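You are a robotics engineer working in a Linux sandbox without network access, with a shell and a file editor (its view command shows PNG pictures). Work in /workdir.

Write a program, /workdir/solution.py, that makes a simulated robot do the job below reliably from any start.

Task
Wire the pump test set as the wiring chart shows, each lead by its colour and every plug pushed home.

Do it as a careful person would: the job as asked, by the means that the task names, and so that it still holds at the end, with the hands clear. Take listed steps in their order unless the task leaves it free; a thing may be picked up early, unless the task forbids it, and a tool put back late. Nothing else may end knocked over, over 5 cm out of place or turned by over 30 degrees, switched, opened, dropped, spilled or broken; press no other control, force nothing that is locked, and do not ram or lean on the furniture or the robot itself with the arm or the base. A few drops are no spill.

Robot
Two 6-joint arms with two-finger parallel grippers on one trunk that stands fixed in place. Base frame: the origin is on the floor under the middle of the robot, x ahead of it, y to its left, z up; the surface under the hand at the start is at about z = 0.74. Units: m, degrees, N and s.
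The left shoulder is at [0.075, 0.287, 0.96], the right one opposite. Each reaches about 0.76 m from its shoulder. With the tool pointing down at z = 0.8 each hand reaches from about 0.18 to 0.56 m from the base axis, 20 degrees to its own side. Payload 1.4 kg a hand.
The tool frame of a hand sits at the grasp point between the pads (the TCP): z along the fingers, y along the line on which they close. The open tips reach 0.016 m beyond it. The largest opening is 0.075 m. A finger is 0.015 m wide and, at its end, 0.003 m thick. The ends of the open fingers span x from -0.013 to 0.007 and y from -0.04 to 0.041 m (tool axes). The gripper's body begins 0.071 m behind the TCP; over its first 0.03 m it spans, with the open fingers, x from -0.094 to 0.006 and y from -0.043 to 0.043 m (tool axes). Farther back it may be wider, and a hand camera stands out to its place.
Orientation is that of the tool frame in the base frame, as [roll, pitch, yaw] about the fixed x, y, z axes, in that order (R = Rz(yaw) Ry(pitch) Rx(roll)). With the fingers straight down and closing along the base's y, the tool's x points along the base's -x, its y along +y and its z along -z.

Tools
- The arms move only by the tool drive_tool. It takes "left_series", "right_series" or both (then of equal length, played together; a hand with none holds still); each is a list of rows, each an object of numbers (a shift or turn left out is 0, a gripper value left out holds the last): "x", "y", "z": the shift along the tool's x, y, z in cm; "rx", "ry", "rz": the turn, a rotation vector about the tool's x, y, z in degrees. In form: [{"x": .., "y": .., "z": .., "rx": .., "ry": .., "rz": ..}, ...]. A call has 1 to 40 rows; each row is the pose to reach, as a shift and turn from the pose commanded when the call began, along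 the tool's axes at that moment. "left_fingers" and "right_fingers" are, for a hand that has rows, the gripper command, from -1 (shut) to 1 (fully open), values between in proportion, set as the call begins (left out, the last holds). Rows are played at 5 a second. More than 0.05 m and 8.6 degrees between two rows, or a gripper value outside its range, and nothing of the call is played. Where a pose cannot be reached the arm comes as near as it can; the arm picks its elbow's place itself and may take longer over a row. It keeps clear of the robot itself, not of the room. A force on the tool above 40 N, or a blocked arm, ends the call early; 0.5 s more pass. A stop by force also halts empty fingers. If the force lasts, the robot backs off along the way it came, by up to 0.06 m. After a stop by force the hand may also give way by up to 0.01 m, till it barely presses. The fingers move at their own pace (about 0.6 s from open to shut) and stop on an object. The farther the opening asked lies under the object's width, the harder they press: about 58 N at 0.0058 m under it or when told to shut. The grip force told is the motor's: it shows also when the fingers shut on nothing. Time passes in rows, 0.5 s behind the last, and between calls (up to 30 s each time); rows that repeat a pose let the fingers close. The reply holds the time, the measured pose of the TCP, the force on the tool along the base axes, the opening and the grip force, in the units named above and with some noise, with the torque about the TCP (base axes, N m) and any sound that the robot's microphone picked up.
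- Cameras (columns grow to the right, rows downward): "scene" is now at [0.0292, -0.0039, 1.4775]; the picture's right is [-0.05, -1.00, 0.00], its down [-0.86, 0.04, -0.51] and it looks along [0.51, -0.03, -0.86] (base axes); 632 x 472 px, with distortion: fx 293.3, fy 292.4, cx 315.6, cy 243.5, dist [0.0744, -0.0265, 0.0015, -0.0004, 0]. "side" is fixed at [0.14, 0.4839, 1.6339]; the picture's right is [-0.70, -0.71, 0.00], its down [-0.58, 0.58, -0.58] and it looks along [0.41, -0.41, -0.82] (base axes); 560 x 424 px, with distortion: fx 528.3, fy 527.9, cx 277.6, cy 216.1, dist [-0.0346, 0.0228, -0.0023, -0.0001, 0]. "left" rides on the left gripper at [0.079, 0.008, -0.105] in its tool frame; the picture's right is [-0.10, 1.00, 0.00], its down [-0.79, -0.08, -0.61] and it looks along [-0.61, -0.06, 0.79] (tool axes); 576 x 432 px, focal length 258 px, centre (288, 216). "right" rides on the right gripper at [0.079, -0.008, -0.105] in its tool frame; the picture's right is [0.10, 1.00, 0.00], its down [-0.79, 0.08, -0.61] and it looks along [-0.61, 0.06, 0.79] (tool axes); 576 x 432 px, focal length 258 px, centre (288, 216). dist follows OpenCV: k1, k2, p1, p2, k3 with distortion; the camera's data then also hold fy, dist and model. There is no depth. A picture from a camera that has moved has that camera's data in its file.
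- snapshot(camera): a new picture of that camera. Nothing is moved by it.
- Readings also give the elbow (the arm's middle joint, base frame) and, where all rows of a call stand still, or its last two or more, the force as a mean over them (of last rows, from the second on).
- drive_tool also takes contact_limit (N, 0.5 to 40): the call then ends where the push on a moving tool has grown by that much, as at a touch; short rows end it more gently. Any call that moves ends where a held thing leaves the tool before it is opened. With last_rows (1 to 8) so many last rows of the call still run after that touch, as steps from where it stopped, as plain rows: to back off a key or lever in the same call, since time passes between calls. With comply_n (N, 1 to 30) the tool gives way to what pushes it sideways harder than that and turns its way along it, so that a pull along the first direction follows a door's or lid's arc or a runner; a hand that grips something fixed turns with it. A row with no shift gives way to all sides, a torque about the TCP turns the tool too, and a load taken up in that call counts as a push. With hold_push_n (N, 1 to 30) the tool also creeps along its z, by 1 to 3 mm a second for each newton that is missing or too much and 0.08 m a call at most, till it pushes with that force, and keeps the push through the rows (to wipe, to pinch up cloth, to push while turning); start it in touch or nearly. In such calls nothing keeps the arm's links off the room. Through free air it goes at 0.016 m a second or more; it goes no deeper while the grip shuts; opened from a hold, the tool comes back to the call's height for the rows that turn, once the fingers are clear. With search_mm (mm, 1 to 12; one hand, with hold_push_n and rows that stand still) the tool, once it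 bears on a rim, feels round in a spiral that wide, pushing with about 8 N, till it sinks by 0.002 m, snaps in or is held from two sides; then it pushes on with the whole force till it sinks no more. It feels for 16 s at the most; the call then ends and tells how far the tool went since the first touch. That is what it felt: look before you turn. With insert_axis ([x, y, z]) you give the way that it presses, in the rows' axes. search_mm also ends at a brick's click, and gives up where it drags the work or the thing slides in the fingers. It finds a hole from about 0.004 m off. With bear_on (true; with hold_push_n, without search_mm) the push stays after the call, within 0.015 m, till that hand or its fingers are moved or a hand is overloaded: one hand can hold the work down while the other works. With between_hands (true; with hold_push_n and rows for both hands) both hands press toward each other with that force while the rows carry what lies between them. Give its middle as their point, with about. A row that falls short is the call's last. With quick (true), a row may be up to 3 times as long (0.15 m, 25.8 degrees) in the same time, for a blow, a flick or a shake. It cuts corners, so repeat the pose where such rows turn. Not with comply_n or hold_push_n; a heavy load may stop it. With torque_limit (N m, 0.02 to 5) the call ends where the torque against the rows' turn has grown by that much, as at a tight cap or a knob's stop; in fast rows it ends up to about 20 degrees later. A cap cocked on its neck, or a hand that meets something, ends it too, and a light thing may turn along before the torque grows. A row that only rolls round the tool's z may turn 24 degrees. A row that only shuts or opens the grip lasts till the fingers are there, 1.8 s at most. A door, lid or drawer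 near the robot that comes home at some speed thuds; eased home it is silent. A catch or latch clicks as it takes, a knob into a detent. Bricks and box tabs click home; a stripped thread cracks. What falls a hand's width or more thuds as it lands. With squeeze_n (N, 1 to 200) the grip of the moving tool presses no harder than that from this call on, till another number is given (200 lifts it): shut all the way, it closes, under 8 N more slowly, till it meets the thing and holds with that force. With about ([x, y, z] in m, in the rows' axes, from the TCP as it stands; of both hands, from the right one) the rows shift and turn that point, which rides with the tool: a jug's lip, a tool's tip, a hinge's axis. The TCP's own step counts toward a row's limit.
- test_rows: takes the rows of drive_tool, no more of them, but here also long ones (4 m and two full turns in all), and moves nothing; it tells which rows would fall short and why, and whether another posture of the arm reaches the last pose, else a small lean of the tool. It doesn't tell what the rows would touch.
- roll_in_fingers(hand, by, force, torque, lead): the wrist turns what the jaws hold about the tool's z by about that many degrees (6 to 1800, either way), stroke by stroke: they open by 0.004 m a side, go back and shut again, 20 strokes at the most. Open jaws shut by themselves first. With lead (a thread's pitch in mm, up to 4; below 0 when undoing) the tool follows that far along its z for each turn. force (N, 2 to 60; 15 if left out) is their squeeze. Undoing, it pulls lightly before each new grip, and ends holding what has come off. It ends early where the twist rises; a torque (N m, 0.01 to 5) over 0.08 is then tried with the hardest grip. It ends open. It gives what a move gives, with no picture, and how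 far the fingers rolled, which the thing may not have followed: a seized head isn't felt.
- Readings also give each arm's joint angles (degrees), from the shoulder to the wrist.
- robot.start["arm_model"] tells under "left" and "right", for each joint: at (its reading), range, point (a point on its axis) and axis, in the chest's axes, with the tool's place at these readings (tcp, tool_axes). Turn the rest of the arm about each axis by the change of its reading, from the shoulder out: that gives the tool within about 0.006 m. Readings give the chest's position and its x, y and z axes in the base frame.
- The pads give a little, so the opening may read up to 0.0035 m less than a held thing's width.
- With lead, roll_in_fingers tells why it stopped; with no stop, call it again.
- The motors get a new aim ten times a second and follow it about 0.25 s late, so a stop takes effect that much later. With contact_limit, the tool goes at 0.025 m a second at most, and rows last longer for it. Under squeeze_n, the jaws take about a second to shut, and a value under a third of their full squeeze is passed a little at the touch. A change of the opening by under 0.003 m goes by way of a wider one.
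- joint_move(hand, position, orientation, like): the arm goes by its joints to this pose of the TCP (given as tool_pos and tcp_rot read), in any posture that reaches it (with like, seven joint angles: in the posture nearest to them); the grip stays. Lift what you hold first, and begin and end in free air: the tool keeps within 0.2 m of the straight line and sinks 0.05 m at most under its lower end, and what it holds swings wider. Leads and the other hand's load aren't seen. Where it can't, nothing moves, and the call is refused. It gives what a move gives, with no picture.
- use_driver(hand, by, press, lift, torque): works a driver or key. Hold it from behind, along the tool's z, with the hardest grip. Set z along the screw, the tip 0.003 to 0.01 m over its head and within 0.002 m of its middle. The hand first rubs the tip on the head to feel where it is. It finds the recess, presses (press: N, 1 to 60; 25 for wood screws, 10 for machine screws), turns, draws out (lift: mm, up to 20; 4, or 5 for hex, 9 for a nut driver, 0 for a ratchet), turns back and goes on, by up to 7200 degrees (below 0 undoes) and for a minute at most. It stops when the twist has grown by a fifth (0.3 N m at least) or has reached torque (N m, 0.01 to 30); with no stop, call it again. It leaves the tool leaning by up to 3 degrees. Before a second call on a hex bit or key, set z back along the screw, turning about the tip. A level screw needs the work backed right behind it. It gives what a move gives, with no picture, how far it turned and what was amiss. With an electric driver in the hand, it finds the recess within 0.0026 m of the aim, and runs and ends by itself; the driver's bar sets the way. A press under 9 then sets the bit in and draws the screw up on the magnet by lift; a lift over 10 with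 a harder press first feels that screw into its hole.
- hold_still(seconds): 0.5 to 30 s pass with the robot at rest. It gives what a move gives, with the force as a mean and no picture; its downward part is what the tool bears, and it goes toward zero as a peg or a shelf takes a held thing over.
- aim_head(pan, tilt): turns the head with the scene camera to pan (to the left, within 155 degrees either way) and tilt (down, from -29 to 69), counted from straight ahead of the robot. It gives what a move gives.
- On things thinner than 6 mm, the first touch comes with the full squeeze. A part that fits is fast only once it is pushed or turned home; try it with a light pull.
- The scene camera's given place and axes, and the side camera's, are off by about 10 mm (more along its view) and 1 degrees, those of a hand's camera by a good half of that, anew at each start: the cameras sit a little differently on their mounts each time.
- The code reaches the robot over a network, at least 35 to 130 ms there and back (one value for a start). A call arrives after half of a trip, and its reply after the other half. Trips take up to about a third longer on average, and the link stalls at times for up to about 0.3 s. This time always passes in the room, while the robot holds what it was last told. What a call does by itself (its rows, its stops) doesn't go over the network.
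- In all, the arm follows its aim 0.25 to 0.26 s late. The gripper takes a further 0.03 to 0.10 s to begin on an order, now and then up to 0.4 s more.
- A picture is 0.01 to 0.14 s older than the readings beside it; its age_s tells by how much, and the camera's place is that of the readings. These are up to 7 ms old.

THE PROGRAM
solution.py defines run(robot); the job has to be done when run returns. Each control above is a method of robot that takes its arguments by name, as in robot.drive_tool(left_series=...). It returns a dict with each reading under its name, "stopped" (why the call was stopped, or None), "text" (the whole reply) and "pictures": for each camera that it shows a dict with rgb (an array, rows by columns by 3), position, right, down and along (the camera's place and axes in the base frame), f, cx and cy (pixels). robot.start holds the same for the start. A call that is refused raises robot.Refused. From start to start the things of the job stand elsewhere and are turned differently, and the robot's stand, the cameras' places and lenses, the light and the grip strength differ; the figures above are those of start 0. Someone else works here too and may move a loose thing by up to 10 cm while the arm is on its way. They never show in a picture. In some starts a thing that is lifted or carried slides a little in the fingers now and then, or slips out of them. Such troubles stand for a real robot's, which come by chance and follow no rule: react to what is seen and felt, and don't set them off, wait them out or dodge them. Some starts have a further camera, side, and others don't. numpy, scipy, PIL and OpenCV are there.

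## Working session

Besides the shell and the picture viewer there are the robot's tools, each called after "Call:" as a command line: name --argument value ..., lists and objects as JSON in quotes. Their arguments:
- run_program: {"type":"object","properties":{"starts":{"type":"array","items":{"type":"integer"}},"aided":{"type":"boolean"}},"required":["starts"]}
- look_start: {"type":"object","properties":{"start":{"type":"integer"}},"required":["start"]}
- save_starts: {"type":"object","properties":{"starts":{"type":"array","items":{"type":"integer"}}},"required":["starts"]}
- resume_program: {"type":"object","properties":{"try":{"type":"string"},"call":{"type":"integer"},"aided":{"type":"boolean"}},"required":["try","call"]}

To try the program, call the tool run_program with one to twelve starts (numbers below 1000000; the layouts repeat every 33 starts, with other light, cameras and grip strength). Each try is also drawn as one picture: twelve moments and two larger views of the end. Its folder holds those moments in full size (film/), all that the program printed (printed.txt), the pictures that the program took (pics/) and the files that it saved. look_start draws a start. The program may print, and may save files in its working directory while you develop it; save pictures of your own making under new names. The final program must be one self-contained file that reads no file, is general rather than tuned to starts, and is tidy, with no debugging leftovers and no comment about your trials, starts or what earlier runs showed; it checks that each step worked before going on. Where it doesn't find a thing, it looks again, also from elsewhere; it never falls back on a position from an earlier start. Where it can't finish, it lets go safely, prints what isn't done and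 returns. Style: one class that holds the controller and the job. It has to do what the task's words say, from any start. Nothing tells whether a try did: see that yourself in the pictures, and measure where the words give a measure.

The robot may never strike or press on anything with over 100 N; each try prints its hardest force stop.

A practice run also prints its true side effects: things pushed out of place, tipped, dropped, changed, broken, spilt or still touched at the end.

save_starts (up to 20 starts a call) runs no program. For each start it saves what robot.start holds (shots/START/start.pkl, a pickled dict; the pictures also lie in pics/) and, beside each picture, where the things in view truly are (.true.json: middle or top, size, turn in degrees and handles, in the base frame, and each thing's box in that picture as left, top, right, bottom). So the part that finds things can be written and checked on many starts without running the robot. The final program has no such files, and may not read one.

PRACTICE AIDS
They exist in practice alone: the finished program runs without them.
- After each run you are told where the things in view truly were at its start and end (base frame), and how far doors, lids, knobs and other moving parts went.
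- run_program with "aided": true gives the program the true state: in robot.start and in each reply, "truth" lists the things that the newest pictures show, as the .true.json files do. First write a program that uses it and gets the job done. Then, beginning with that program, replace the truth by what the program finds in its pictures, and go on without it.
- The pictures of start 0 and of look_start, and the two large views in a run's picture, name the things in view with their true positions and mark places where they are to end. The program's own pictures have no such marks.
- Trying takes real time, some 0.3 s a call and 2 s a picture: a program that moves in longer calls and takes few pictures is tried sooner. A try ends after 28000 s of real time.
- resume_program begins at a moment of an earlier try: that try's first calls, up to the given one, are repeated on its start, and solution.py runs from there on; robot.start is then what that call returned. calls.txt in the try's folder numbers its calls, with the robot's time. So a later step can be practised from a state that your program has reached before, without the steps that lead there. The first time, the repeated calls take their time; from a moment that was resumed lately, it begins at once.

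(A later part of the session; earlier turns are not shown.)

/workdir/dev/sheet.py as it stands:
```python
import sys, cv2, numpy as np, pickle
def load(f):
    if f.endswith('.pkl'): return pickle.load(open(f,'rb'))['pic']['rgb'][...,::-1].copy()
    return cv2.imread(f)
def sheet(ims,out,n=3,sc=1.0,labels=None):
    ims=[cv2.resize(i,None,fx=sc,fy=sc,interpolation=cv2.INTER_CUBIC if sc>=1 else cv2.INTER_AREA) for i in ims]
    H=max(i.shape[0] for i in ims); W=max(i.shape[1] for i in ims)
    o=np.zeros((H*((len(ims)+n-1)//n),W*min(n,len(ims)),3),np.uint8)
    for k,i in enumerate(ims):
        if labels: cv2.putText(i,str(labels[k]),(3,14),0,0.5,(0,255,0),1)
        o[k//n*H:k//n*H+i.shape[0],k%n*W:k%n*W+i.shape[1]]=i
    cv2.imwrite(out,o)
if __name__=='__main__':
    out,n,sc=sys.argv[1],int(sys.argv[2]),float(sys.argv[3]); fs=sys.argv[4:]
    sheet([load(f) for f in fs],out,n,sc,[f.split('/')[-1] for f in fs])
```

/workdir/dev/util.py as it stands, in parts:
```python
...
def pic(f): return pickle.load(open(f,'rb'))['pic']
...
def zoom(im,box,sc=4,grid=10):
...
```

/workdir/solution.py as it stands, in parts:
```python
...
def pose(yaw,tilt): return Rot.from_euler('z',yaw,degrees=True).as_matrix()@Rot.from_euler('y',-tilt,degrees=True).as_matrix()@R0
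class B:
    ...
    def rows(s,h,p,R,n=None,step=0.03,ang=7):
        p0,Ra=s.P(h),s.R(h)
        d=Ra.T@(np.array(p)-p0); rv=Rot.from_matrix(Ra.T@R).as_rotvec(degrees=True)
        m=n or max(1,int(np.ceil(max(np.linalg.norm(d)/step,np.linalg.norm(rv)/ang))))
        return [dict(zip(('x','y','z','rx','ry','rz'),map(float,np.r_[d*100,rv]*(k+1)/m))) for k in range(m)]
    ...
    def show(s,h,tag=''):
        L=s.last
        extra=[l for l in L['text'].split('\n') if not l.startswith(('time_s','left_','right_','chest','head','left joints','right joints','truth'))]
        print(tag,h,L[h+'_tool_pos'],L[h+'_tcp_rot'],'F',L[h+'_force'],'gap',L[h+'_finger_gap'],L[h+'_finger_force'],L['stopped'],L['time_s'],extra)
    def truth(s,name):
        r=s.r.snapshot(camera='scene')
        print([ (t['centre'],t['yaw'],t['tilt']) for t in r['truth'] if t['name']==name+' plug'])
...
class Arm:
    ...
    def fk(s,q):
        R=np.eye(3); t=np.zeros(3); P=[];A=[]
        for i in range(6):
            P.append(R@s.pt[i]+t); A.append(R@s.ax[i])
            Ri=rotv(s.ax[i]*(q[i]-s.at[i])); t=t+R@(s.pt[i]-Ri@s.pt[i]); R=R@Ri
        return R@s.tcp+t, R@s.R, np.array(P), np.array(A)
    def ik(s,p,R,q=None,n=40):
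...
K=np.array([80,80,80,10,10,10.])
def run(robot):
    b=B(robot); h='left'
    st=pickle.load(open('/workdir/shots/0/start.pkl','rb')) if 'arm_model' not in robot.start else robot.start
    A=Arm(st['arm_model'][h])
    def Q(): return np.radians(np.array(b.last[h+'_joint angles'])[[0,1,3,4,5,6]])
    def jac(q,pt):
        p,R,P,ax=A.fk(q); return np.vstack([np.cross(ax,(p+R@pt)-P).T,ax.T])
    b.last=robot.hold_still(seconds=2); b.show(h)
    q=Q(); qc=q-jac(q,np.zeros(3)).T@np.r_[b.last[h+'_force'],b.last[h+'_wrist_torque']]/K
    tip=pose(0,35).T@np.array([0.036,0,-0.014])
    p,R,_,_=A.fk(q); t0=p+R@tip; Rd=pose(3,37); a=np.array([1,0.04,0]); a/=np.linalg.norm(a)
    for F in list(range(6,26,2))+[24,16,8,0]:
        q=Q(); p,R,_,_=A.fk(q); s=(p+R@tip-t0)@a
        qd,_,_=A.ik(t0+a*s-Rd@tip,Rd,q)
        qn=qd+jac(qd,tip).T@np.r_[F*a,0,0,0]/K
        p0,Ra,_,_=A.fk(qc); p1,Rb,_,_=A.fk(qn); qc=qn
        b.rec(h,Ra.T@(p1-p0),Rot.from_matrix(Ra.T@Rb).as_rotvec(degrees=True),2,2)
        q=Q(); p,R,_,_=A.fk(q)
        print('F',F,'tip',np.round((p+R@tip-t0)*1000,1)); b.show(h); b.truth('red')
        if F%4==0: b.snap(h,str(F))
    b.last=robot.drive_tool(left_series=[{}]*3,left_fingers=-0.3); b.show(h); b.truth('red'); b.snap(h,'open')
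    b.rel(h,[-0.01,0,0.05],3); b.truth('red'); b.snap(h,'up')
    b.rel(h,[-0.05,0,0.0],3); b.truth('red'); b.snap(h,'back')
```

View /workdir/v/a.png

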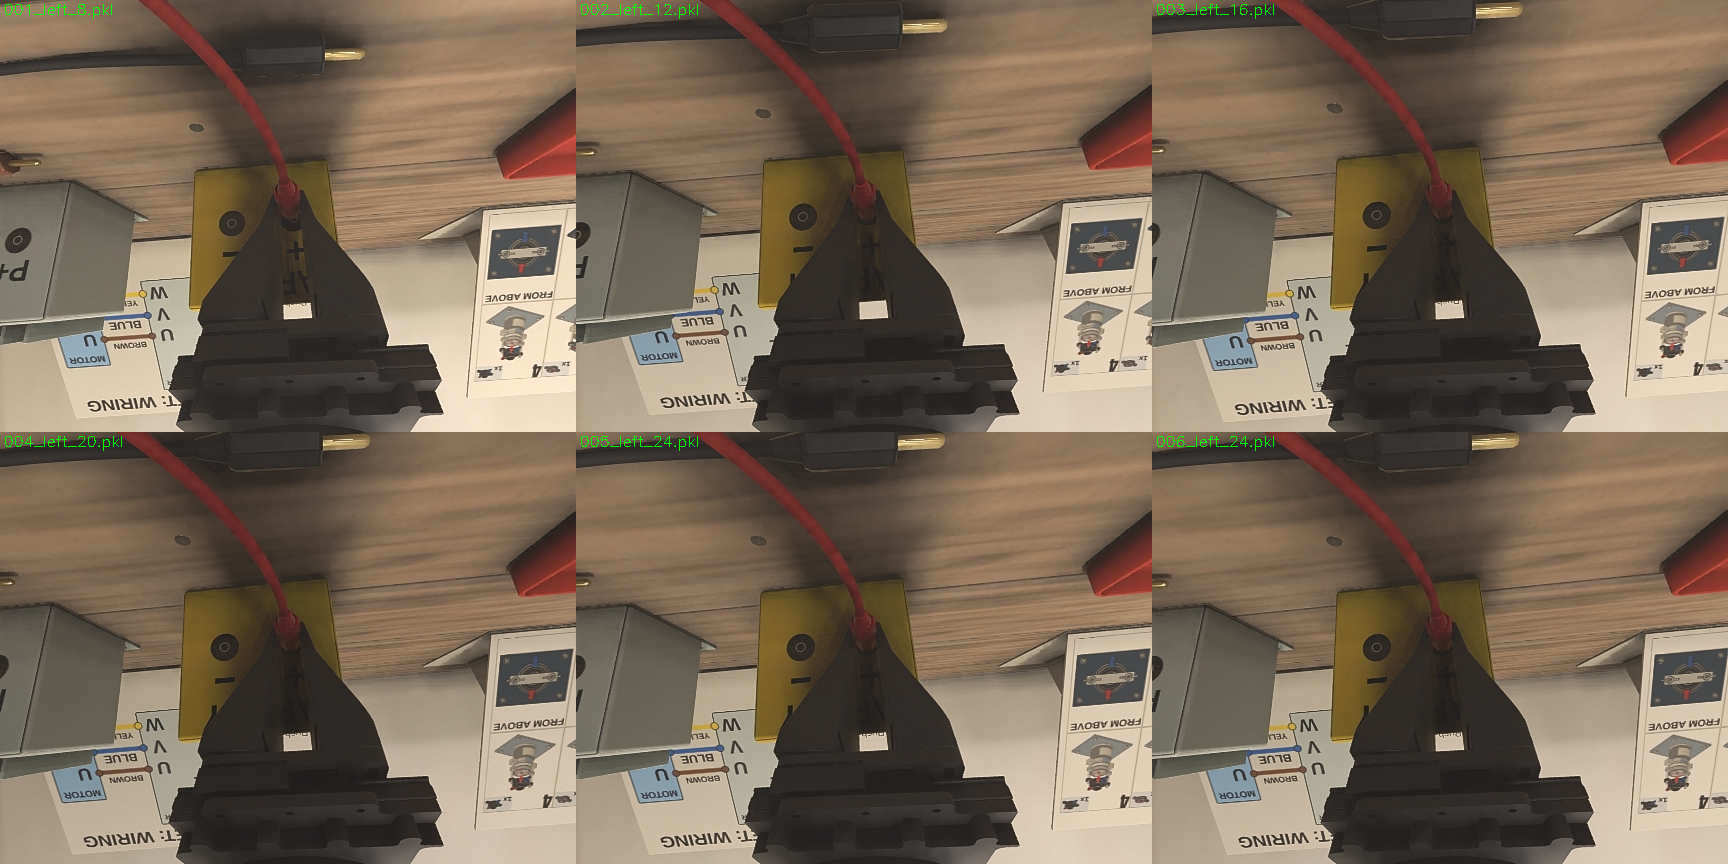

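```bash
cd /workdir; sed -n '72,100p' runs/014_start0/calls.txt; python3 - <<'E'
import pickle,numpy as np
np.set_printoptions(precision=2,suppress=True,linewidth=160)
for h,v,n,hold,r in pickle.load(open('runs/014_start0/log.pickle','rb')): print(v,r['left_joint angles'],r['left_force'],r['left_wrist_torque'],r['time_s'],[k for k in r if not k.startswith(('left','right','chest'))])
E
```

```text
72 42.4 s snapshot
73 42.4 s snapshot
74 45.0 s hold_still
75 46.4 s drive_tool
76 46.4 s snapshot
77 47.8 s drive_tool
78 47.9 s snapshot
79 47.9 s snapshot
80 49.5 s drive_tool
81 49.6 s snapshot
82 50.9 s drive_tool
83 51.0 s snapshot
84 51.0 s snapshot
85 52.4 s drive_tool
86 52.5 s snapshot
87 54.5 s drive_tool
88 54.5 s snapshot
89 54.6 s snapshot
90 56.0 s drive_tool
91 56.0 s snapshot
92 57.4 s drive_tool
93 57.4 s snapshot
94 57.5 s snapshot
95 58.9 s drive_tool
96 58.9 s snapshot
97 60.3 s drive_tool
98 60.3 s snapshot
99 60.4 s snapshot
100 61.8 s drive_tool
[-1.7  -0.12 -0.57  0.43 -7.81 -0.85] [2.5, 25.4, 0.0, 124.2, -5.9, 93.1, 4.5] [-4.6, -0.4, 1.8] [0.01, 0.04, -0.01] 46.4 ['stopped', 'text', 'time_s', 'head pan, tilt']
[-1.86 -0.08  0.17  0.12 -3.47 -0.26] [2.5, 25.3, 0.0, 124.6, -6.7, 93.3, 4.5] [-6.2, 1.3, 2.5] [0.01, 0.08, 0.02] 47.8 ['stopped', 'text', 'time_s', 'head pan, tilt']
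[-1.85 -0.08  0.19  0.11 -3.48 -0.27] [2.5, 25.5, 0.0, 124.5, -8.2, 93.4, 4.5] [-5.5, 0.0, -1.8] [0.04, 0.31, 0.05] 49.5 ['stopped', 'text', 'time_s', 'head pan, tilt']
[-2.17 -0.08  0.61  0.11 -3.47 -0.25] [2.5, 26.4, 0.0, 123.1, -7.7, 93.6, 4.4] [-12.2, 1.2, 1.3] [-0.01, 0.01, -0.04] 50.9 ['stopped', 'text', 'time_s', 'head pan, tilt']
[-2.1  -0.08  0.58  0.1  -3.46 -0.26] [2.5, 26.8, 0.0, 121.8, -6.3, 93.6, 4.3] [-14.6, 0.4, 1.1] [-0.02, 0.06, -0.02] 52.4 ['stopped', 'text', 'time_s', 'head pan, tilt']
[-1.94 -0.08  0.38  0.1  -3.46 -0.27] [2.4, 27.4, 0.0, 120.8, -5.0, 93.6, 3.9] [0.6, -0.9, -0.6] [0.04, 0.08, -0.07] 54.5 ['stopped', 'text', 'time_s', 'head pan, tilt', 'heard', 'stops so far', 'stopped in row 4 (left hand)']
[-1.83 -0.08  0.2   0.11 -3.46 -0.28] [2.4, 27.3, 0.0, 120.9, -5.3, 93.6, 3.9] [-1.9, 0.8, -0.8] [0.0, -0.1, -0.08] 56.0 ['stopped', 'text', 'time_s', 'head pan, tilt', 'stops so far']
[-1.85 -0.08  0.27  0.1  -3.47 -0.28] [2.3, 27.4, 0.0, 120.6, -5.0, 93.6, 3.8] [-11.5, -0.2, -0.2] [-0.23, -0.86, -0.23] 57.4 ['stopped', 'text', 'time_s', 'head pan, tilt', 'stops so far']
[-1.85 -0.08  0.28  0.1  -3.46 -0.29] [2.3, 27.5, 0.0, 120.6, -5.1, 93.6, 3.7] [-10.4, 0.2, 2.7] [-0.21, -0.57, -0.26] 58.9 ['stopped', 'text', 'time_s', 'head pan, tilt', 'stops so far']
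[-1.83 -0.08  0.25  0.1  -3.47 -0.3 ] [2.3, 27.5, 0.0, 120.5, -5.1, 93.6, 3.7] [-15.8, 1.2, 2.5] [-0.17, -1.14, -0.32] 60.3 ['stopped', 'text', 'time_s', 'head pan, tilt', 'stops so far']
[-0.02  0.    0.06 -0.    0.    0.01] [2.2, 27.6, 0.0, 120.4, -4.9, 93.4, 3.3] [-17.7, 0.2, 3.7] [-0.1, -1.19, -0.3] 61.8 ['stopped', 'text', 'time_s', 'head pan, tilt', 'stops so far']
[ 7.08  0.41 -1.97 -0.42 13.86  1.15] [2.3, 27.3, 0.0, 121.0, -5.2, 93.3, 3.3] [0.2, -0.2, -1.2] [0.04, 0.06, -0.1] 63.2 ['stopped', 'text', 'time_s', 'head pan, tilt', 'stops so far']
[ 7.16  0.38 -1.86 -0.43 13.87  1.07] [2.5, 27.1, 0.0, 121.9, -5.8, 93.3, 4.0] [11.8, 0.7, -2.8] [-0.02, -0.02, -0.12] 64.7 ['stopped', 'text', 'time_s', 'head pan, tilt', 'stops so far']
[ 7.23  0.37 -1.69 -0.46 13.88  0.99] [2.7, 24.0, 0.0, 127.6, 11.2, 93.2, 4.1] [-1.0, 0.8, 7.6] [0.0, -0.18, -0.01] 66.1 ['stopped', 'text', 'time_s', 'head pan, tilt', 'heard', 'stops so far']
```

```bash
cd /workdir; python3 - <<'E'
s=open('solution.py').read()
s=s[:s.index('def run(robot)')]
open('dev/base2.py','w').write(s)
s+='''
def run(robot):
    b=B(robot); h='left'
    st=pickle.load(open('/workdir/shots/0/start.pkl','rb')) if 'arm_model' not in robot.start else robot.start
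    A=Arm(st['arm_model'][h])
    def Q(): return np.radians(np.array(b.last[h+'_joint angles'])[[0,1,3,4,5,6]])
    def jac(q,pt):
        p,R,P,ax=A.fk(q); return np.vstack([np.cross(ax,(p+R@pt)-P).T,ax.T])
    tip=pose(0,35).T@np.array([0.036,0,-0.014]); a=np.array([1,0.04,0])
    def play(q0,qs,**kw):
        p0,Ra,_,_=A.fk(q0); rows=[]
        for q in qs:
            p1,Rb,_,_=A.fk(q)
            rows.append(dict(zip(('x','y','z','rx','ry','rz'),map(float,np.r_[Ra.T@(p1-p0)*100,Rot.from_matrix(Ra.T@Rb).as_rotvec(degrees=True)]))))
        b.last=robot.drive_tool(left_series=rows,**kw)
    def ff(q,F): return q+jac(q,tip).T@np.r_[F,0,0,0]/K
    for name,d in (('axial',a),('down',a+[0,0,-0.5])):
        q=Q(); qc=q
        for F in range(4,30,1):
            qn=ff(q,F*d); play(qc,[qn]*3); qc=qn
            print(name,F,np.round(np.degrees(qn-Q()),1),np.round(np.linalg.norm(A.fk(qn)[0]-A.fk(Q())[0]),3),np.round(np.degrees(Rot.from_matrix(A.fk(qn)[1].T@A.fk(Q())[1]).magnitude()),1),b.last[h+'_force'],b.last['stopped'])
            if b.last['stopped']: break
        else: play(qc,[ff(q,F*d*k/8) for k in range(7,-1,-1)])
        b.truth('red')
    for kw in ({},dict(quick=True)):
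      for stp in (1,4):
        q=Q(); Fs=list(range(stp,25,stp)); Fs=Fs+list(range(20,-1,-4))
        play(q,[ff(q,F*a) for F in Fs],**kw); print(kw,stp,Fs); b.show(h); b.truth('red')
'''
open('solution.py','w').write(s)
E
```

```text
(no output)
```

Call:
resume_program --try "runs/014_start0" --call 89 --aided true

```text
start 0: the program ran to its end; ended at 115 s after 44 calls; force stops 0; side effects: ts red lead a is still touched; picture: runs/015_start0/film.png
truly, at the start (base frame, m): blue patch lead middle [0.295, -0.019, 0.743]; blue plug middle [0.296, 0.209, 0.746], turned 0.0 degrees; blue plug middle [0.295, -0.247, 0.746], turned 0.0 degrees; red patch lead middle [0.35, 0.039, 0.743]; red plug middle [0.356, 0.267, 0.746], turned -1.0 degrees; red plug middle [0.344, -0.189, 0.746], turned -1.0 degrees; yellow patch lead middle [0.371, -0.074, 0.743]; yellow plug middle [0.375, 0.153, 0.746], turned -1.0 degrees; yellow plug middle [0.367, -0.302, 0.746], turned -1.0 degrees; black patch lead middle [0.407, 0.067, 0.743]; black plug middle [0.42, 0.295, 0.746], turned -3.0 degrees; black plug middle [0.394, -0.16, 0.746], turned -3.0 degrees; brown patch lead middle [0.457, -0.117, 0.743]; brown plug middle [0.475, 0.11, 0.746], turned -4.0 degrees; brown plug middle [0.439, -0.344, 0.746], turned -4.0 degrees
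truly, at the end (base frame, m): blue patch lead middle [0.295, -0.019, 0.743]; blue plug middle [0.296, 0.209, 0.746], turned 0.0 degrees; blue plug middle [0.295, -0.247, 0.746], turned 0.0 degrees; red patch lead middle [0.363, 0.15, 0.754]; red plug middle [0.498, 0.29, 0.785], turned -87.0 degrees; red plug middle [0.335, -0.066, 0.746], turned 4.0 degrees; yellow patch lead middle [0.371, -0.074, 0.743]; yellow plug middle [0.375, 0.153, 0.746], turned -1.0 degrees; yellow plug middle [0.367, -0.302, 0.746], turned -1.0 degrees; black patch lead middle [0.407, 0.067, 0.743]; black plug middle [0.42, 0.295, 0.746], turned -3.0 degrees; black plug middle [0.394, -0.16, 0.746], turned -3.0 degrees; brown patch lead middle [0.457, -0.117, 0.743]; brown plug middle [0.475, 0.11, 0.746], turned -4.0 degrees; brown plug middle [0.439, -0.344, 0.746], turned -4.0 degrees; scrap tray middle [0.475, 0.51, 0.752], turned -90.0 degrees
0.1, 3.7] None
down 14 [ -0.1   0.4  -2.8 -11.3   0.5   0.2] 0.069 13.7 [-12.6, -0.8, 3.8] None
down 15 [ -0.1   0.4  -2.9 -12.2   0.6   0.2] 0.074 14.7 [-12.5, -0.2, 4.8] None
down 16 [ -0.1   0.5  -3.1 -13.    0.6   0.2] 0.079 15.6 [-12.5, -0.5, 5.5] None
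down 17 [ -0.1   0.5  -3.3 -13.8   0.6   0.2] 0.083 16.6 [-13.5, -0.4, 6.5] None
down 18 [ -0.2   0.5  -3.5 -14.7   0.7   0.2] 0.088 17.6 [-14.3, -0.4, 6.3] None
down 19 [ -0.2   0.6  -3.5 -15.5   0.7   0.2] 0.092 18.5 [-15.1, -0.5, 7.0] None
down 20 [ -0.1   0.6  -3.7 -16.4   0.7   0.2] 0.097 19.5 [-19.4, -1.5, 8.3] None
down 21 [ -0.1   0.6  -3.9 -17.4   0.9   0.2] 0.103 20.6 [-19.3, -0.4, 8.2] None
down 22 [ -0.1   0.7  -4.  -18.3   0.8   0.2] 0.107 21.6 [-21.3, -1.1, 7.9] None
down 23 [ -0.3   0.6  -4.1 -19.2   0.8   0.3] 0.112 22.7 [-22.5, 0.2, 9.6] None
down 24 [ -0.3   0.7  -4.3 -20.1   0.9   0.2] 0.117 23.7 [-20.0, -0.9, 9.6] None
down 25 [ -0.2   0.7  -4.5 -20.9   0.9   0.3] 0.122 24.7 [-21.4, -0.6, 11.5] None
down 26 [ -0.3   0.7  -4.7 -21.7   0.8   0.3] 0.127 25.7 [-24.2, -1.2, 11.0] None
down 27 [ -0.3   0.8  -4.8 -22.6   0.9   0.3] 0.132 26.8 [-23.4, -0.2, 10.7] None
down 28 [ -0.4   0.8  -4.9 -23.4   0.9   0.3] 0.136 27.6 [-25.1, -0.7, 11.6] None
down 29 [ -0.4   0.8  -5.1 -24.3   0.8   0.3] 0.14 28.6 [-28.0, -0.5, 11.3] None
[([0.498, 0.29, 0.785], -87.0, 91), ([0.335, -0.066, 0.746], 4.0, 90)]
{} 1 [1, 2, 3, 4, 5, 6, 7, 8, 9, 10, 11, 12, 13, 14, 15, 16, 17, 18, 19, 20, 21, 22, 23, 24, 20, 16, 12, 8, 4, 0]
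 left [0.4907, 0.2901, 0.7982] [179.2, 37.9, -178.2] F [-5.0, 0.3, 1.2] gap 0.0117 58.1 None 102.3 ['stops so far: 2']
[([0.498, 0.29, 0.785], -86.0, 91), ([0.335, -0.066, 0.746], 4.0, 90)]
{} 4 [4, 8, 12, 16, 20, 24, 20, 16, 12, 8, 4, 0]
 left [0.4906, 0.2886, 0.7989] [178.9, 37.7, -178.4] F [3.2, -0.1, -0.9] gap 0.0117 58.4 None 105.3 ['stops so far: 2']
[([0.498, 0.29, 0.785], -87.0, 91), ([0.335, -0.066, 0.746], 4.0, 90)]
{'quick': True} 1 [1, 2, 3, 4, 5, 6, 7, 8, 9, 10, 11, 12, 13, 14, 15, 16, 17, 18, 19, 20, 21, 22, 23, 24, 20, 16, 12, 8, 4, 0]
 left [0.4907, 0.2905, 0.7989] [179.3, 37.8, -178.1] F [2.4, -0.8, -1.8] gap 0.0117 57.5 None 111.9 ['stops so far: 2']
[([0.498, 0.29, 0.785], -87.0, 91), ([0.335, -0.066, 0.746], 4.0, 90)]
{'quick': True} 4 [4, 8, 12, 16, 20, 24, 20, 16, 12, 8, 4, 0]
 left [0.4908, 0.2896, 0.7982] [179.1, 37.7, -178.3] F [-1.5, -0.4, 2.7] gap 0.0117 57.8 None 114.9 ['stops so far: 2']
[([0.498, 0.29, 0.785], -87.0, 91), ([0.335, -0.066, 0.746], 4.0, 90)]
```

```bash
cd /workdir; cat runs/015_start0/printed.txt
```

```text
axial 4 [ 0.  -0.4 -1.2 -5.   0.2  0. ] 0.034 6.6 [-2.9, -0.4, -0.3] None
axial 5 [ 0.1 -0.5 -1.6 -6.   0.4  0. ] 0.042 8.1 [-6.5, 0.0, -0.8] None
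axial 6 [-0.  -0.6 -2.  -7.1  0.3  0. ] 0.051 9.7 [-5.3, -0.6, -0.4] None
axial 7 [-0.  -0.7 -2.4 -8.1  0.5  0.1] 0.06 11.2 [-5.3, -0.9, 0.3] None
axial 8 [-0.1 -0.8 -2.8 -9.3  0.4  0.1] 0.069 12.9 [-6.7, -0.4, -1.0] None
axial 9 [ -0.1  -0.9  -3.1 -10.5   0.5   0.1] 0.078 14.6 [-8.0, -0.2, -1.7] None
axial 10 [ -0.2  -1.1  -3.3 -12.5   0.7   0.3] 0.089 17.0 [0.7, -0.7, -1.6] stopped in row 3 (left hand): the arm was blocked; the commanded pose is now the measured one
[([0.497, 0.29, 0.785], -88.0, 90), ([0.335, -0.067, 0.746], 4.0, 90)]
down 4 [-0.1  0.1 -0.9 -3.1  0.1  0. ] 0.02 3.9 [-3.0, 0.3, 1.7] None
down 5 [ 0.   0.3 -1.2 -3.7  0.2  0. ] 0.024 4.6 [-5.0, 0.0, 2.5] None
down 6 [-0.   0.2 -1.4 -4.6  0.2  0. ] 0.03 5.7 [-6.6, 0.2, 2.9] None
down 7 [-0.1  0.3 -1.4 -5.6  0.1  0. ] 0.034 6.7 [-5.8, -0.2, 0.9] None
down 8 [-0.1  0.3 -1.6 -6.4  0.3  0. ] 0.039 7.7 [-6.5, 0.6, 3.0] None
down 9 [-0.1  0.3 -1.8 -7.3  0.3  0. ] 0.044 8.7 [-9.5, 0.2, 2.8] None
down 10 [-0.2  0.4 -2.  -8.2  0.3  0. ] 0.049 9.8 [-8.4, 0.4, 2.4] None
down 11 [-0.1  0.4 -2.1 -9.   0.3  0. ] 0.054 10.7 [-8.2, -0.7, 2.5] None
down 12 [-0.   0.4 -2.4 -9.8  0.4  0.1] 0.059 11.8 [-9.1, -0.7, 3.4] None
down 13 [ -0.2   0.5  -2.6 -10.5   0.4   0. ] 0.064 12.6 [-10.8, 0.1, 3.7] None
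down 14 [ -0.1   0.4  -2.8 -11.3   0.5   0.2] 0.069 13.7 [-12.6, -0.8, 3.8] None
down 15 [ -0.1   0.4  -2.9 -12.2   0.6   0.2] 0.074 14.7 [-12.5, -0.2, 4.8] None
down 16 [ -0.1   0.5  -3.1 -13.    0.6   0.2] 0.079 15.6 [-12.5, -0.5, 5.5] None
down 17 [ -0.1   0.5  -3.3 -13.8   0.6   0.2] 0.083 16.6 [-13.5, -0.4, 6.5] None
down 18 [ -0.2   0.5  -3.5 -14.7   0.7   0.2] 0.088 17.6 [-14.3, -0.4, 6.3] None
down 19 [ -0.2   0.6  -3.5 -15.5   0.7   0.2] 0.092 18.5 [-15.1, -0.5, 7.0] None
down 20 [ -0.1   0.6  -3.7 -16.4   0.7   0.2] 0.097 19.5 [-19.4, -1.5, 8.3] None
down 21 [ -0.1   0.6  -3.9 -17.4   0.9   0.2] 0.103 20.6 [-19.3, -0.4, 8.2] None
down 22 [ -0.1   0.7  -4.  -18.3   0.8   0.2] 0.107 21.6 [-21.3, -1.1, 7.9] None
down 23 [ -0.3   0.6  -4.1 -19.2   0.8   0.3] 0.112 22.7 [-22.5, 0.2, 9.6] None
down 24 [ -0.3   0.7  -4.3 -20.1   0.9   0.2] 0.117 23.7 [-20.0, -0.9, 9.6] None
down 25 [ -0.2   0.7  -4.5 -20.9   0.9   0.3] 0.122 24.7 [-21.4, -0.6, 11.5] None
down 26 [ -0.3   0.7  -4.7 -21.7   0.8   0.3] 0.127 25.7 [-24.2, -1.2, 11.0] None
down 27 [ -0.3   0.8  -4.8 -22.6   0.9   0.3] 0.132 26.8 [-23.4, -0.2, 10.7] None
down 28 [ -0.4   0.8  -4.9 -23.4   0.9   0.3] 0.136 27.6 [-25.1, -0.7, 11.6] None
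down 29 [ -0.4   0.8  -5.1 -24.3   0.8   0.3] 0.14 28.6 [-28.0, -0.5, 11.3] None
[([0.498, 0.29, 0.785], -87.0, 91), ([0.335, -0.066, 0.746], 4.0, 90)]
{} 1 [1, 2, 3, 4, 5, 6, 7, 8, 9, 10, 11, 12, 13, 14, 15, 16, 17, 18, 19, 20, 21, 22, 23, 24, 20, 16, 12, 8, 4, 0]
 left [0.4907, 0.2901, 0.7982] [179.2, 37.9, -178.2] F [-5.0, 0.3, 1.2] gap 0.0117 58.1 None 102.3 ['stops so far: 2']
[([0.498, 0.29, 0.785], -86.0, 91), ([0.335, -0.066, 0.746], 4.0, 90)]
{} 4 [4, 8, 12, 16, 20, 24, 20, 16, 12, 8, 4, 0]
 left [0.4906, 0.2886, 0.7989] [178.9, 37.7, -178.4] F [3.2, -0.1, -0.9] gap 0.0117 58.4 None 105.3 ['stops so far: 2']
[([0.498, 0.29, 0.785], -87.0, 91), ([0.335, -0.066, 0.746], 4.0, 90)]
{'quick': True} 1 [1, 2, 3, 4, 5, 6, 7, 8, 9, 10, 11, 12, 13, 14, 15, 16, 17, 18, 19, 20, 21, 22, 23, 24, 20, 16, 12, 8, 4, 0]
 left [0.4907, 0.2905, 0.7989] [179.3, 37.8, -178.1] F [2.4, -0.8, -1.8] gap 0.0117 57.5 None 111.9 ['stops so far: 2']
[([0.498, 0.29, 0.785], -87.0, 91), ([0.335, -0.066, 0.746], 4.0, 90)]
{'quick': True} 4 [4, 8, 12, 16, 20, 24, 20, 16, 12, 8, 4, 0]
 left [0.4908, 0.2896, 0.7982] [179.1, 37.7, -178.3] F [-1.5, -0.4, 2.7] gap 0.0117 57.8 None 114.9 ['stops so far: 2']
[([0.498, 0.29, 0.785], -87.0, 91), ([0.335, -0.066, 0.746], 4.0, 90)]
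```

```bash
cd /workdir; cat > dev/base3.py <<'E'
class C(B):
    def setup(s):
        st=s.r.start
        s.A={h:Arm(st['arm_model'][h]) for h in ('left','right')}
    def Q(s,h): return np.radians(np.array(s.last[h+'_joint angles'])[[0,1,3,4,5,6]])
    def jac(s,h,q,pt):
        p,R,P,ax=s.A[h].fk(q); return np.vstack([np.cross(ax,(p+R@pt)-P).T,ax.T])
    def push(s,h,tip,a,prof,**kw):
        """prof: list of (shift, force) along a"""
        A=s.A[h]; q0=s.Q(h); p0,Ra,_,_=A.fk(q0); rows=[]
        for d,F in prof:
            q,_,_=A.ik(p0+d*a,Ra,q0); q=q+s.jac(h,q,tip).T@np.r_[F*a,0,0,0]/K
            p1,Rb,_,_=A.fk(q)
            rows.append(dict(zip(('x','y','z','rx','ry','rz'),map(float,np.r_[Ra.T@(p1-p0)*100,Rot.from_matrix(Ra.T@Rb).as_rotvec(degrees=True)]))))
        s.last=s.r.drive_tool(**{h+'_series':rows},**kw)
    def fine(s,h,p,R,tol=0.0005,n=6):
        for k in range(n):
            e=np.linalg.norm(s.P(h)-p)
            if e<tol: break
            s.last=s.r.drive_tool(**{h+'_series':s.rows(h,p,R,n=2)})
    def tru(s,name):
        r=s.r.snapshot(camera='scene')
        return max([(t['centre'],t['yaw'],t['tilt']) for t in r['truth'] if t['name']==name+' plug'],key=lambda c:c[0][2])
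E
cat dev/base2.py dev/base3.py > solution.py; cat >> solution.py <<'E'
def run(robot):
    b=C(robot); b.setup(); h='left'
    Rh=Rot.from_euler('xyz',[179.8,36.9,-177.3],degrees=True).as_matrix()
    tip=pose(0,35).T@np.array([0.036,0,-0.014]); a=np.array([1,0.035,0]); lat=np.array([-.035,1,0]); up=np.array([0,0,1.])
    home=np.array([0.4898,0.2893,0.799])+Rh@tip; mouth=home-a*0.016
    T=lambda: np.round([(b.P(h)+b.R(h)@tip-mouth)@v*1000 for v in (a,lat,up)],1)
    trials=[(0,0,0,0),(0,2,0,0),(0,4,0,0),(0,6,0,0),(0,-2,0,0),(0,-4,0,0),(2,2,0,0),(-2,2,0,0),(3,2,0,0),(-3,2,0,0),(4.5,2,0,0),(-4.5,2,0,0),(0,2,5,0),(0,2,-5,0),(0,2,0,5),(0,2,0,-5),(0,2,10,0),(0,2,-10,0),(0,2,0,10)]
    for dy,dz,yaw,tilt in trials:
        R=Rot.from_euler('z',yaw,degrees=True).as_matrix()@Rot.from_rotvec(-lat*tilt,degrees=True).as_matrix()@Rh
        p=mouth-0.003*a+lat*dy/1000+up*dz/1000-R@tip
        b.fine(h,p-0.004*a,R,tol=0.002); b.fine(h,p,R); t0=T(); u0=b.tru('red')
        b.push(h,tip,a,[(.002,0),(.004,0),(.004,1.5),(.005,3),(.007,4),(.009,5),(.011,6),(.012,7),(.012,8),(.012,8),(.012,8),(.011,5),(.009,2),(.008,0)])
        print((dy,dz,yaw,tilt),t0,u0,'->',T(),b.tru('red'),b.last['left_tcp_rot'],b.last['left_force'],b.last['stopped'],b.last.get('heard'))
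        for k in range(6):
            d=T()[0]/1000
            if d<-0.002: break
            F=-2-k if d>0.002 else 0
            b.push(h,tip,a,[(0,F/2),(-d/2,F),(-d,F),(-d-.002,F/2),(-d-.006,0)])
        print('   out',k,T(),b.last['left_tcp_rot'])
E
```

```text
(no output)
```

Call:
resume_program --try "runs/011_start0" --call 43 --aided true

```text
start 0: the program crashed; ended at 228 s after 185 calls; force stops 0; side effects: ts red lead a is still touched; picture: runs/016_start0/film.png
truly, at the start (base frame, m): blue patch lead middle [0.295, -0.019, 0.743]; blue plug middle [0.296, 0.209, 0.746], turned 0.0 degrees; blue plug middle [0.295, -0.247, 0.746], turned 0.0 degrees; red patch lead middle [0.35, 0.039, 0.743]; red plug middle [0.356, 0.267, 0.746], turned -1.0 degrees; red plug middle [0.344, -0.189, 0.746], turned -1.0 degrees; yellow patch lead middle [0.371, -0.074, 0.743]; yellow plug middle [0.375, 0.153, 0.746], turned -1.0 degrees; yellow plug middle [0.367, -0.302, 0.746], turned -1.0 degrees; black patch lead middle [0.407, 0.067, 0.743]; black plug middle [0.42, 0.295, 0.746], turned -3.0 degrees; black plug middle [0.394, -0.16, 0.746], turned -3.0 degrees; brown patch lead middle [0.457, -0.117, 0.743]; brown plug middle [0.475, 0.11, 0.746], turned -4.0 degrees; brown plug middle [0.439, -0.344, 0.746], turned -4.0 degrees
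truly, at the end (base frame, m): blue patch lead middle [0.295, -0.019, 0.743]; blue plug middle [0.296, 0.209, 0.746], turned 0.0 degrees; blue plug middle [0.295, -0.247, 0.746], turned 0.0 degrees; red patch lead middle [0.339, 0.15, 0.754]; red plug middle [0.474, 0.285, 0.785], turned -79.0 degrees; red plug middle [0.334, -0.062, 0.746], turned 7.0 degrees; yellow patch lead middle [0.371, -0.074, 0.743]; yellow plug middle [0.375, 0.153, 0.746], turned -1.0 degrees; yellow plug middle [0.367, -0.302, 0.746], turned -1.0 degrees; black patch lead middle [0.407, 0.067, 0.743]; black plug middle [0.42, 0.295, 0.746], turned -3.0 degrees; black plug middle [0.394, -0.16, 0.746], turned -3.0 degrees; brown patch lead middle [0.457, -0.117, 0.743]; brown plug middle [0.475, 0.11, 0.746], turned -4.0 degrees; brown plug middle [0.439, -0.344, 0.746], turned -4.0 degrees; scrap tray middle [0.475, 0.51, 0.752], turned -90.0 degrees
 -> [ 0.1 -3.1  1.3] ([0.481, 0.287, 0.787], -91.0, 89) [179.5, 35.9, -177.3] [0.8, -0.8, 1.2] None None
   out 1 [-4.4 -2.3 -1.1] [179.6, 36.1, -177.2]
(4.5, 2, 0, 0) [-3.2  4.2  1.8] ([0.478, 0.294, 0.787], -89.0, 89) -> [ 0.2  2.  -0.7] ([0.481, 0.293, 0.785], -91.0, 89) [-179.9, 35.8, -177.5] [-3.7, -0.2, 1.6] None None
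   out 1 [-2.8  2.7 -1.8] [-179.8, 36.5, -177.4]
(-4.5, 2, 0, 0) [-2.5 -4.4  2.3] ([0.479, 0.286, 0.787], -88.0, 90) -> [-0.  -4.6 -1.3] ([0.481, 0.286, 0.785], -91.0, 88) [179.5, 35.7, -177.3] [1.8, 0.0, 0.1] None None
   out 1 [-4.4 -4.2 -3. ] [179.6, 36.3, -177.3]
(0, 2, 5, 0) [-3.7  0.   1.3] ([0.478, 0.287, 0.786], -84.0, 90) -> [ 6.3 -0.4  0.1] ([0.488, 0.287, 0.785], -83.0, 90) [179.5, 37.0, -172.6] [2.2, -0.5, 0.8] None None
   out 1 [-4.4 -0.5  1.5] [179.9, 37.6, -172.4]
(0, 2, -5, 0) [-3.5 -0.2  0.9] ([0.478, 0.293, 0.786], -94.0, 89) -> [ 8.1 -0.9  0.6] ([0.489, 0.292, 0.785], -93.0, 90) [179.5, 37.2, 177.5] [4.3, 0.1, -4.6] None None
   out 1 [-11.3  -0.2  -0.5] [179.5, 36.2, 177.5]
(0, 2, 0, 5) [-2.7  0.2  1.7] ([0.479, 0.289, 0.784], -77.0, 94) -> [ 5.2 -1.6  0.9] ([0.487, 0.29, 0.783], -77.0, 95) [-180.0, 41.9, -177.4] [2.9, 0.6, 0.3] None None
   out 1 [-7.5 -1.   0.7] [180.0, 41.7, -177.4]
(0, 2, 0, -5) [-5.2 -0.2  1.2] ([0.476, 0.29, 0.789], -101.0, 84) -> [-0.3 -1.   1.9] ([0.481, 0.29, 0.791], -103.0, 83) [179.6, 30.6, -177.4] [-5.2, 1.3, 0.8] None None
   out 1 [-3.6  0.6  0.2] [179.6, 31.0, -177.2]
(0, 2, 10, 0) [-4.  -0.   0.5] ([0.478, 0.285, 0.786], -78.0, 90) -> [ 4.   0.2 -0.1] ([0.486, 0.285, 0.785], -78.0, 90) [179.8, 37.0, -167.1] [-2.2, -0.1, -0.1] None None
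   out 1 [-8.2  0.8 -0.5] [180.0, 36.6, -167.1]
Traceback (most recent call last):
  File "solution.py", line 107, in run
    b.fine(h,p-0.004*a,R,tol=0.002); b.fine(h,p,R); t0=T(); u0=b.tru('red')
    ~~~~~~^^^^^^^^^^^^^^^^^^^^^^^^^
  File "solution.py", line 93, in fine
    s.last=s.r.drive_tool(**{h+'_series':s.rows(h,p,R,n=2)})
           ~~~~~~~~~~~~~~^^^^^^^^^^^^^^^^^^^^^^^^^^^^^^^^^^^
Refused: row 1 steps farther than a row can; nothing moved
```

```bash
cd /workdir; cat runs/016_start0/printed.txt
```

```text
(0, 0, 0, 0) [-5.1  0.5 -1.7] ([0.476, 0.289, 0.783], -89.0, 90) -> [10.7  1.1  0.3] ([0.492, 0.29, 0.785], -87.0, 91) [-179.8, 37.8, -177.1] [-0.1, -0.9, -1.3] None None
   out 1 [-11.6   0.8  -0.5] [-180.0, 36.9, -177.1]
(0, 2, 0, 0) [-3.3 -1.9  1.2] ([0.478, 0.289, 0.786], -89.0, 90) -> [ 7.8 -1.2  0.5] ([0.489, 0.29, 0.785], -87.0, 90) [-179.9, 37.4, -177.5] [3.9, 0.8, 0.5] None None
   out 1 [-7.9 -0.3  1.9] [179.8, 36.8, -177.6]
(0, 4, 0, 0) [-2.7  0.2  4.3] ([0.479, 0.29, 0.79], -88.0, 90) -> [10.  -1.3  0.3] ([0.491, 0.29, 0.785], -88.0, 90) [179.5, 37.3, -177.6] [5.3, -0.1, -3.2] None None
   out 1 [-12.3  -0.2   0.2] [179.5, 36.3, -177.5]
(0, 6, 0, 0) [-3.3  0.   5.2] ([0.478, 0.29, 0.791], -89.0, 90) -> [0.1 0.6 3.4] ([0.481, 0.29, 0.789], -92.0, 88) [179.5, 35.7, -177.6] [3.0, 0.1, -1.3] None None
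   out 1 [-2.4 -0.2  3.8] [179.6, 36.5, -177.7]
(0, -2, 0, 0) [-4.2 -0.  -3.4] ([0.477, 0.29, 0.782], -89.0, 90) -> [10.4 -1.8  0.1] ([0.492, 0.29, 0.785], -87.0, 91) [179.4, 37.7, -177.8] [-0.2, 1.6, 0.6] None None
   out 1 [-11.5  -0.5  -2.7] [179.4, 36.7, -177.9]
(0, -4, 0, 0) [-3.4  0.  -4.4] ([0.478, 0.29, 0.781], -88.0, 90) -> [11.   0.8  0.2] ([0.492, 0.29, 0.785], -86.0, 91) [179.8, 38.3, -177.4] [3.9, -0.5, 2.1] None None
   out 1 [-12.6   2.   -3.6] [179.7, 36.9, -177.4]
(2, 2, 0, 0) [-2.6  2.3  1.8] ([0.478, 0.291, 0.787], -89.0, 90) -> [10.5  0.1  0.5] ([0.492, 0.29, 0.785], -87.0, 90) [-179.5, 37.5, -177.2] [0.2, 0.4, -2.2] None None
   out 1 [-12.6   2.3  -0.3] [179.9, 36.5, -177.3]
(-2, 2, 0, 0) [-2.9 -1.5  2. ] ([0.478, 0.289, 0.787], -88.0, 90) -> [ 9.7 -1.7  0.1] ([0.491, 0.29, 0.785], -87.0, 90) [179.0, 37.3, -177.3] [2.9, 1.2, -2.2] None None
   out 1 [-10.7  -0.5  -2. ] [179.3, 36.3, -177.1]
(3, 2, 0, 0) [-2.9  3.3  1.6] ([0.478, 0.293, 0.787], -89.0, 90) -> [10.9  0.7  0.6] ([0.492, 0.29, 0.785], -88.0, 90) [-179.6, 37.4, -177.4] [6.4, -0.4, -3.6] None None
   out 1 [-14.1   4.   -1.1] [180.0, 36.1, -177.3]
(-3, 2, 0, 0) [-4.1 -3.   0.5] ([0.477, 0.287, 0.785], -89.0, 89) -> [ 0.1 -3.1  1.3] ([0.481, 0.287, 0.787], -91.0, 89) [179.5, 35.9, -177.3] [0.8, -0.8, 1.2] None None
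   out 1 [-4.4 -2.3 -1.1] [179.6, 36.1, -177.2]
(4.5, 2, 0, 0) [-3.2  4.2  1.8] ([0.478, 0.294, 0.787], -89.0, 89) -> [ 0.2  2.  -0.7] ([0.481, 0.293, 0.785], -91.0, 89) [-179.9, 35.8, -177.5] [-3.7, -0.2, 1.6] None None
   out 1 [-2.8  2.7 -1.8] [-179.8, 36.5, -177.4]
(-4.5, 2, 0, 0) [-2.5 -4.4  2.3] ([0.479, 0.286, 0.787], -88.0, 90) -> [-0.  -4.6 -1.3] ([0.481, 0.286, 0.785], -91.0, 88) [179.5, 35.7, -177.3] [1.8, 0.0, 0.1] None None
   out 1 [-4.4 -4.2 -3. ] [179.6, 36.3, -177.3]
(0, 2, 5, 0) [-3.7  0.   1.3] ([0.478, 0.287, 0.786], -84.0, 90) -> [ 6.3 -0.4  0.1] ([0.488, 0.287, 0.785], -83.0, 90) [179.5, 37.0, -172.6] [2.2, -0.5, 0.8] None None
   out 1 [-4.4 -0.5  1.5] [179.9, 37.6, -172.4]
(0, 2, -5, 0) [-3.5 -0.2  0.9] ([0.478, 0.293, 0.786], -94.0, 89) -> [ 8.1 -0.9  0.6] ([0.489, 0.292, 0.785], -93.0, 90) [179.5, 37.2, 177.5] [4.3, 0.1, -4.6] None None
   out 1 [-11.3  -0.2  -0.5] [179.5, 36.2, 177.5]
(0, 2, 0, 5) [-2.7  0.2  1.7] ([0.479, 0.289, 0.784], -77.0, 94) -> [ 5.2 -1.6  0.9] ([0.487, 0.29, 0.783], -77.0, 95) [-180.0, 41.9, -177.4] [2.9, 0.6, 0.3] None None
   out 1 [-7.5 -1.   0.7] [180.0, 41.7, -177.4]
(0, 2, 0, -5) [-5.2 -0.2  1.2] ([0.476, 0.29, 0.789], -101.0, 84) -> [-0.3 -1.   1.9] ([0.481, 0.29, 0.791], -103.0, 83) [179.6, 30.6, -177.4] [-5.2, 1.3, 0.8] None None
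   out 1 [-3.6  0.6  0.2] [179.6, 31.0, -177.2]
(0, 2, 10, 0) [-4.  -0.   0.5] ([0.478, 0.285, 0.786], -78.0, 90) -> [ 4.   0.2 -0.1] ([0.486, 0.285, 0.785], -78.0, 90) [179.8, 37.0, -167.1] [-2.2, -0.1, -0.1] None None
   out 1 [-8.2  0.8 -0.5] [180.0, 36.6, -167.1]
Traceback (most recent call last):
  File "solution.py", line 107, in run
    b.fine(h,p-0.004*a,R,tol=0.002); b.fine(h,p,R); t0=T(); u0=b.tru('red')
    ~~~~~~^^^^^^^^^^^^^^^^^^^^^^^^^
  File "solution.py", line 93, in fine
    s.last=s.r.drive_tool(**{h+'_series':s.rows(h,p,R,n=2)})
           ~~~~~~~~~~~~~~^^^^^^^^^^^^^^^^^^^^^^^^^^^^^^^^^^^
Refused: row 1 steps farther than a row can; nothing moved
```

```bash
cd /workdir; python3 - <<'E'
import sys; sys.path.insert(0,'dev')
from util import *; from sheet import sheet
ims=[]
for s in range(33):
    st=pickle.load(open(f'shots/{s}/start.pkl','rb'))
    ims.append(st['pictures']['right']['rgb'][:260,:,::-1].copy())
sheet(ims,'v/a.png',5,0.62,list(range(33)))
E
```

```text
(no output)
```

View /workdir/v/a.png

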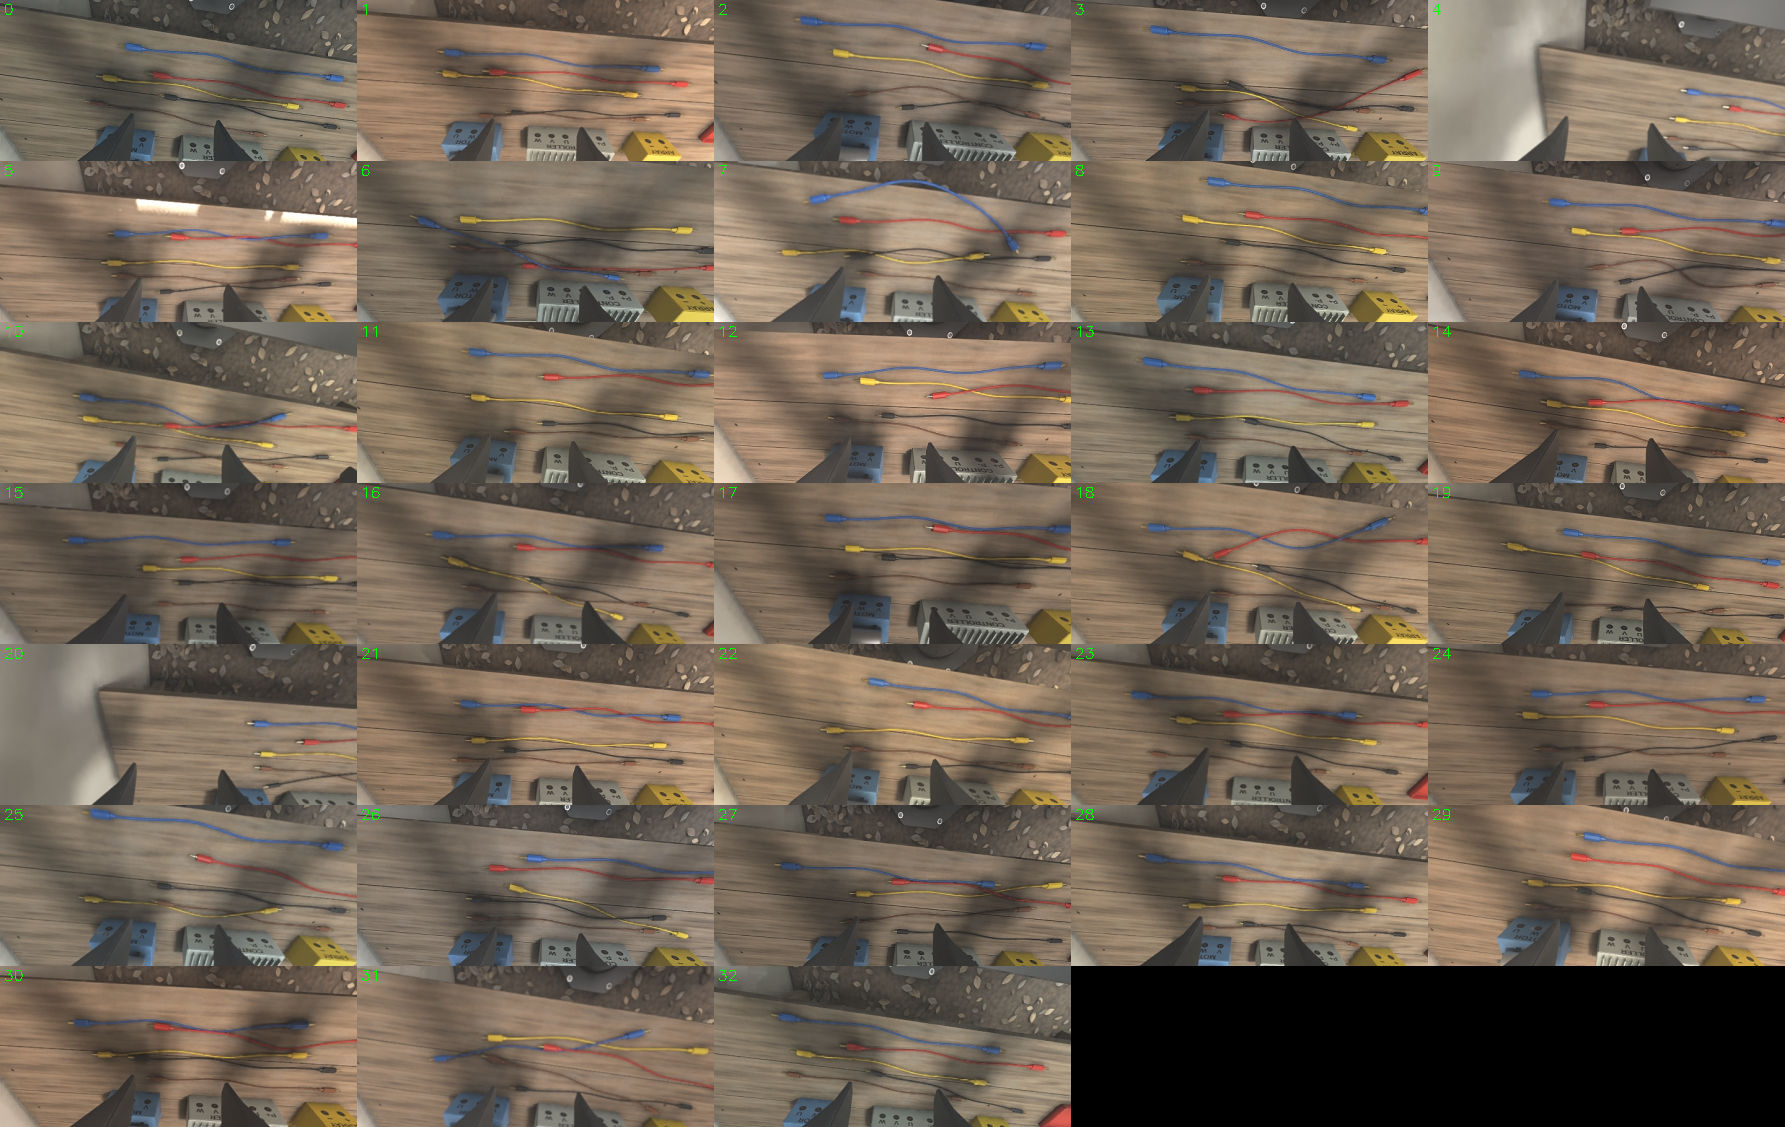

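```bash
cd /workdir; ls runs/007_start0 runs/008_start0 | grep pkl; python3 - <<'E'
import sys; sys.path.insert(0,'dev')
from util import *; from sheet import sheet
import glob
g=lambda im:np.clip((im/255.)**0.6*300,0,255).astype(np.uint8)
ims=[zoom(g(pic('runs/014_start0/002_left_12.pkl')['rgb'][...,::-1]),(190,0,390,70),6),zoom(g(pic('runs/014_start0/001_left_8.pkl')['rgb'][...,::-1]),(190,20,390,90),6)]
sheet(ims,'v/a.png',1)
E
python3 dev/sheet.py v/b.png 3 1.0 runs/007_start0/*.pkl
```

```text
001_left_pre.pkl
002_left_pre.pkl
003_left_pre.pkl
004_left_down.pkl
005_left_down.pkl
006_left_down.pkl
007_left_touch.pkl
008_left_shut.pkl
009_left_up.pkl
010_left_front.pkl
011_side_.pkl
001_left_hover.pkl
002_left_hover.pkl
003_left_front.pkl
004_left_touch.pkl
```

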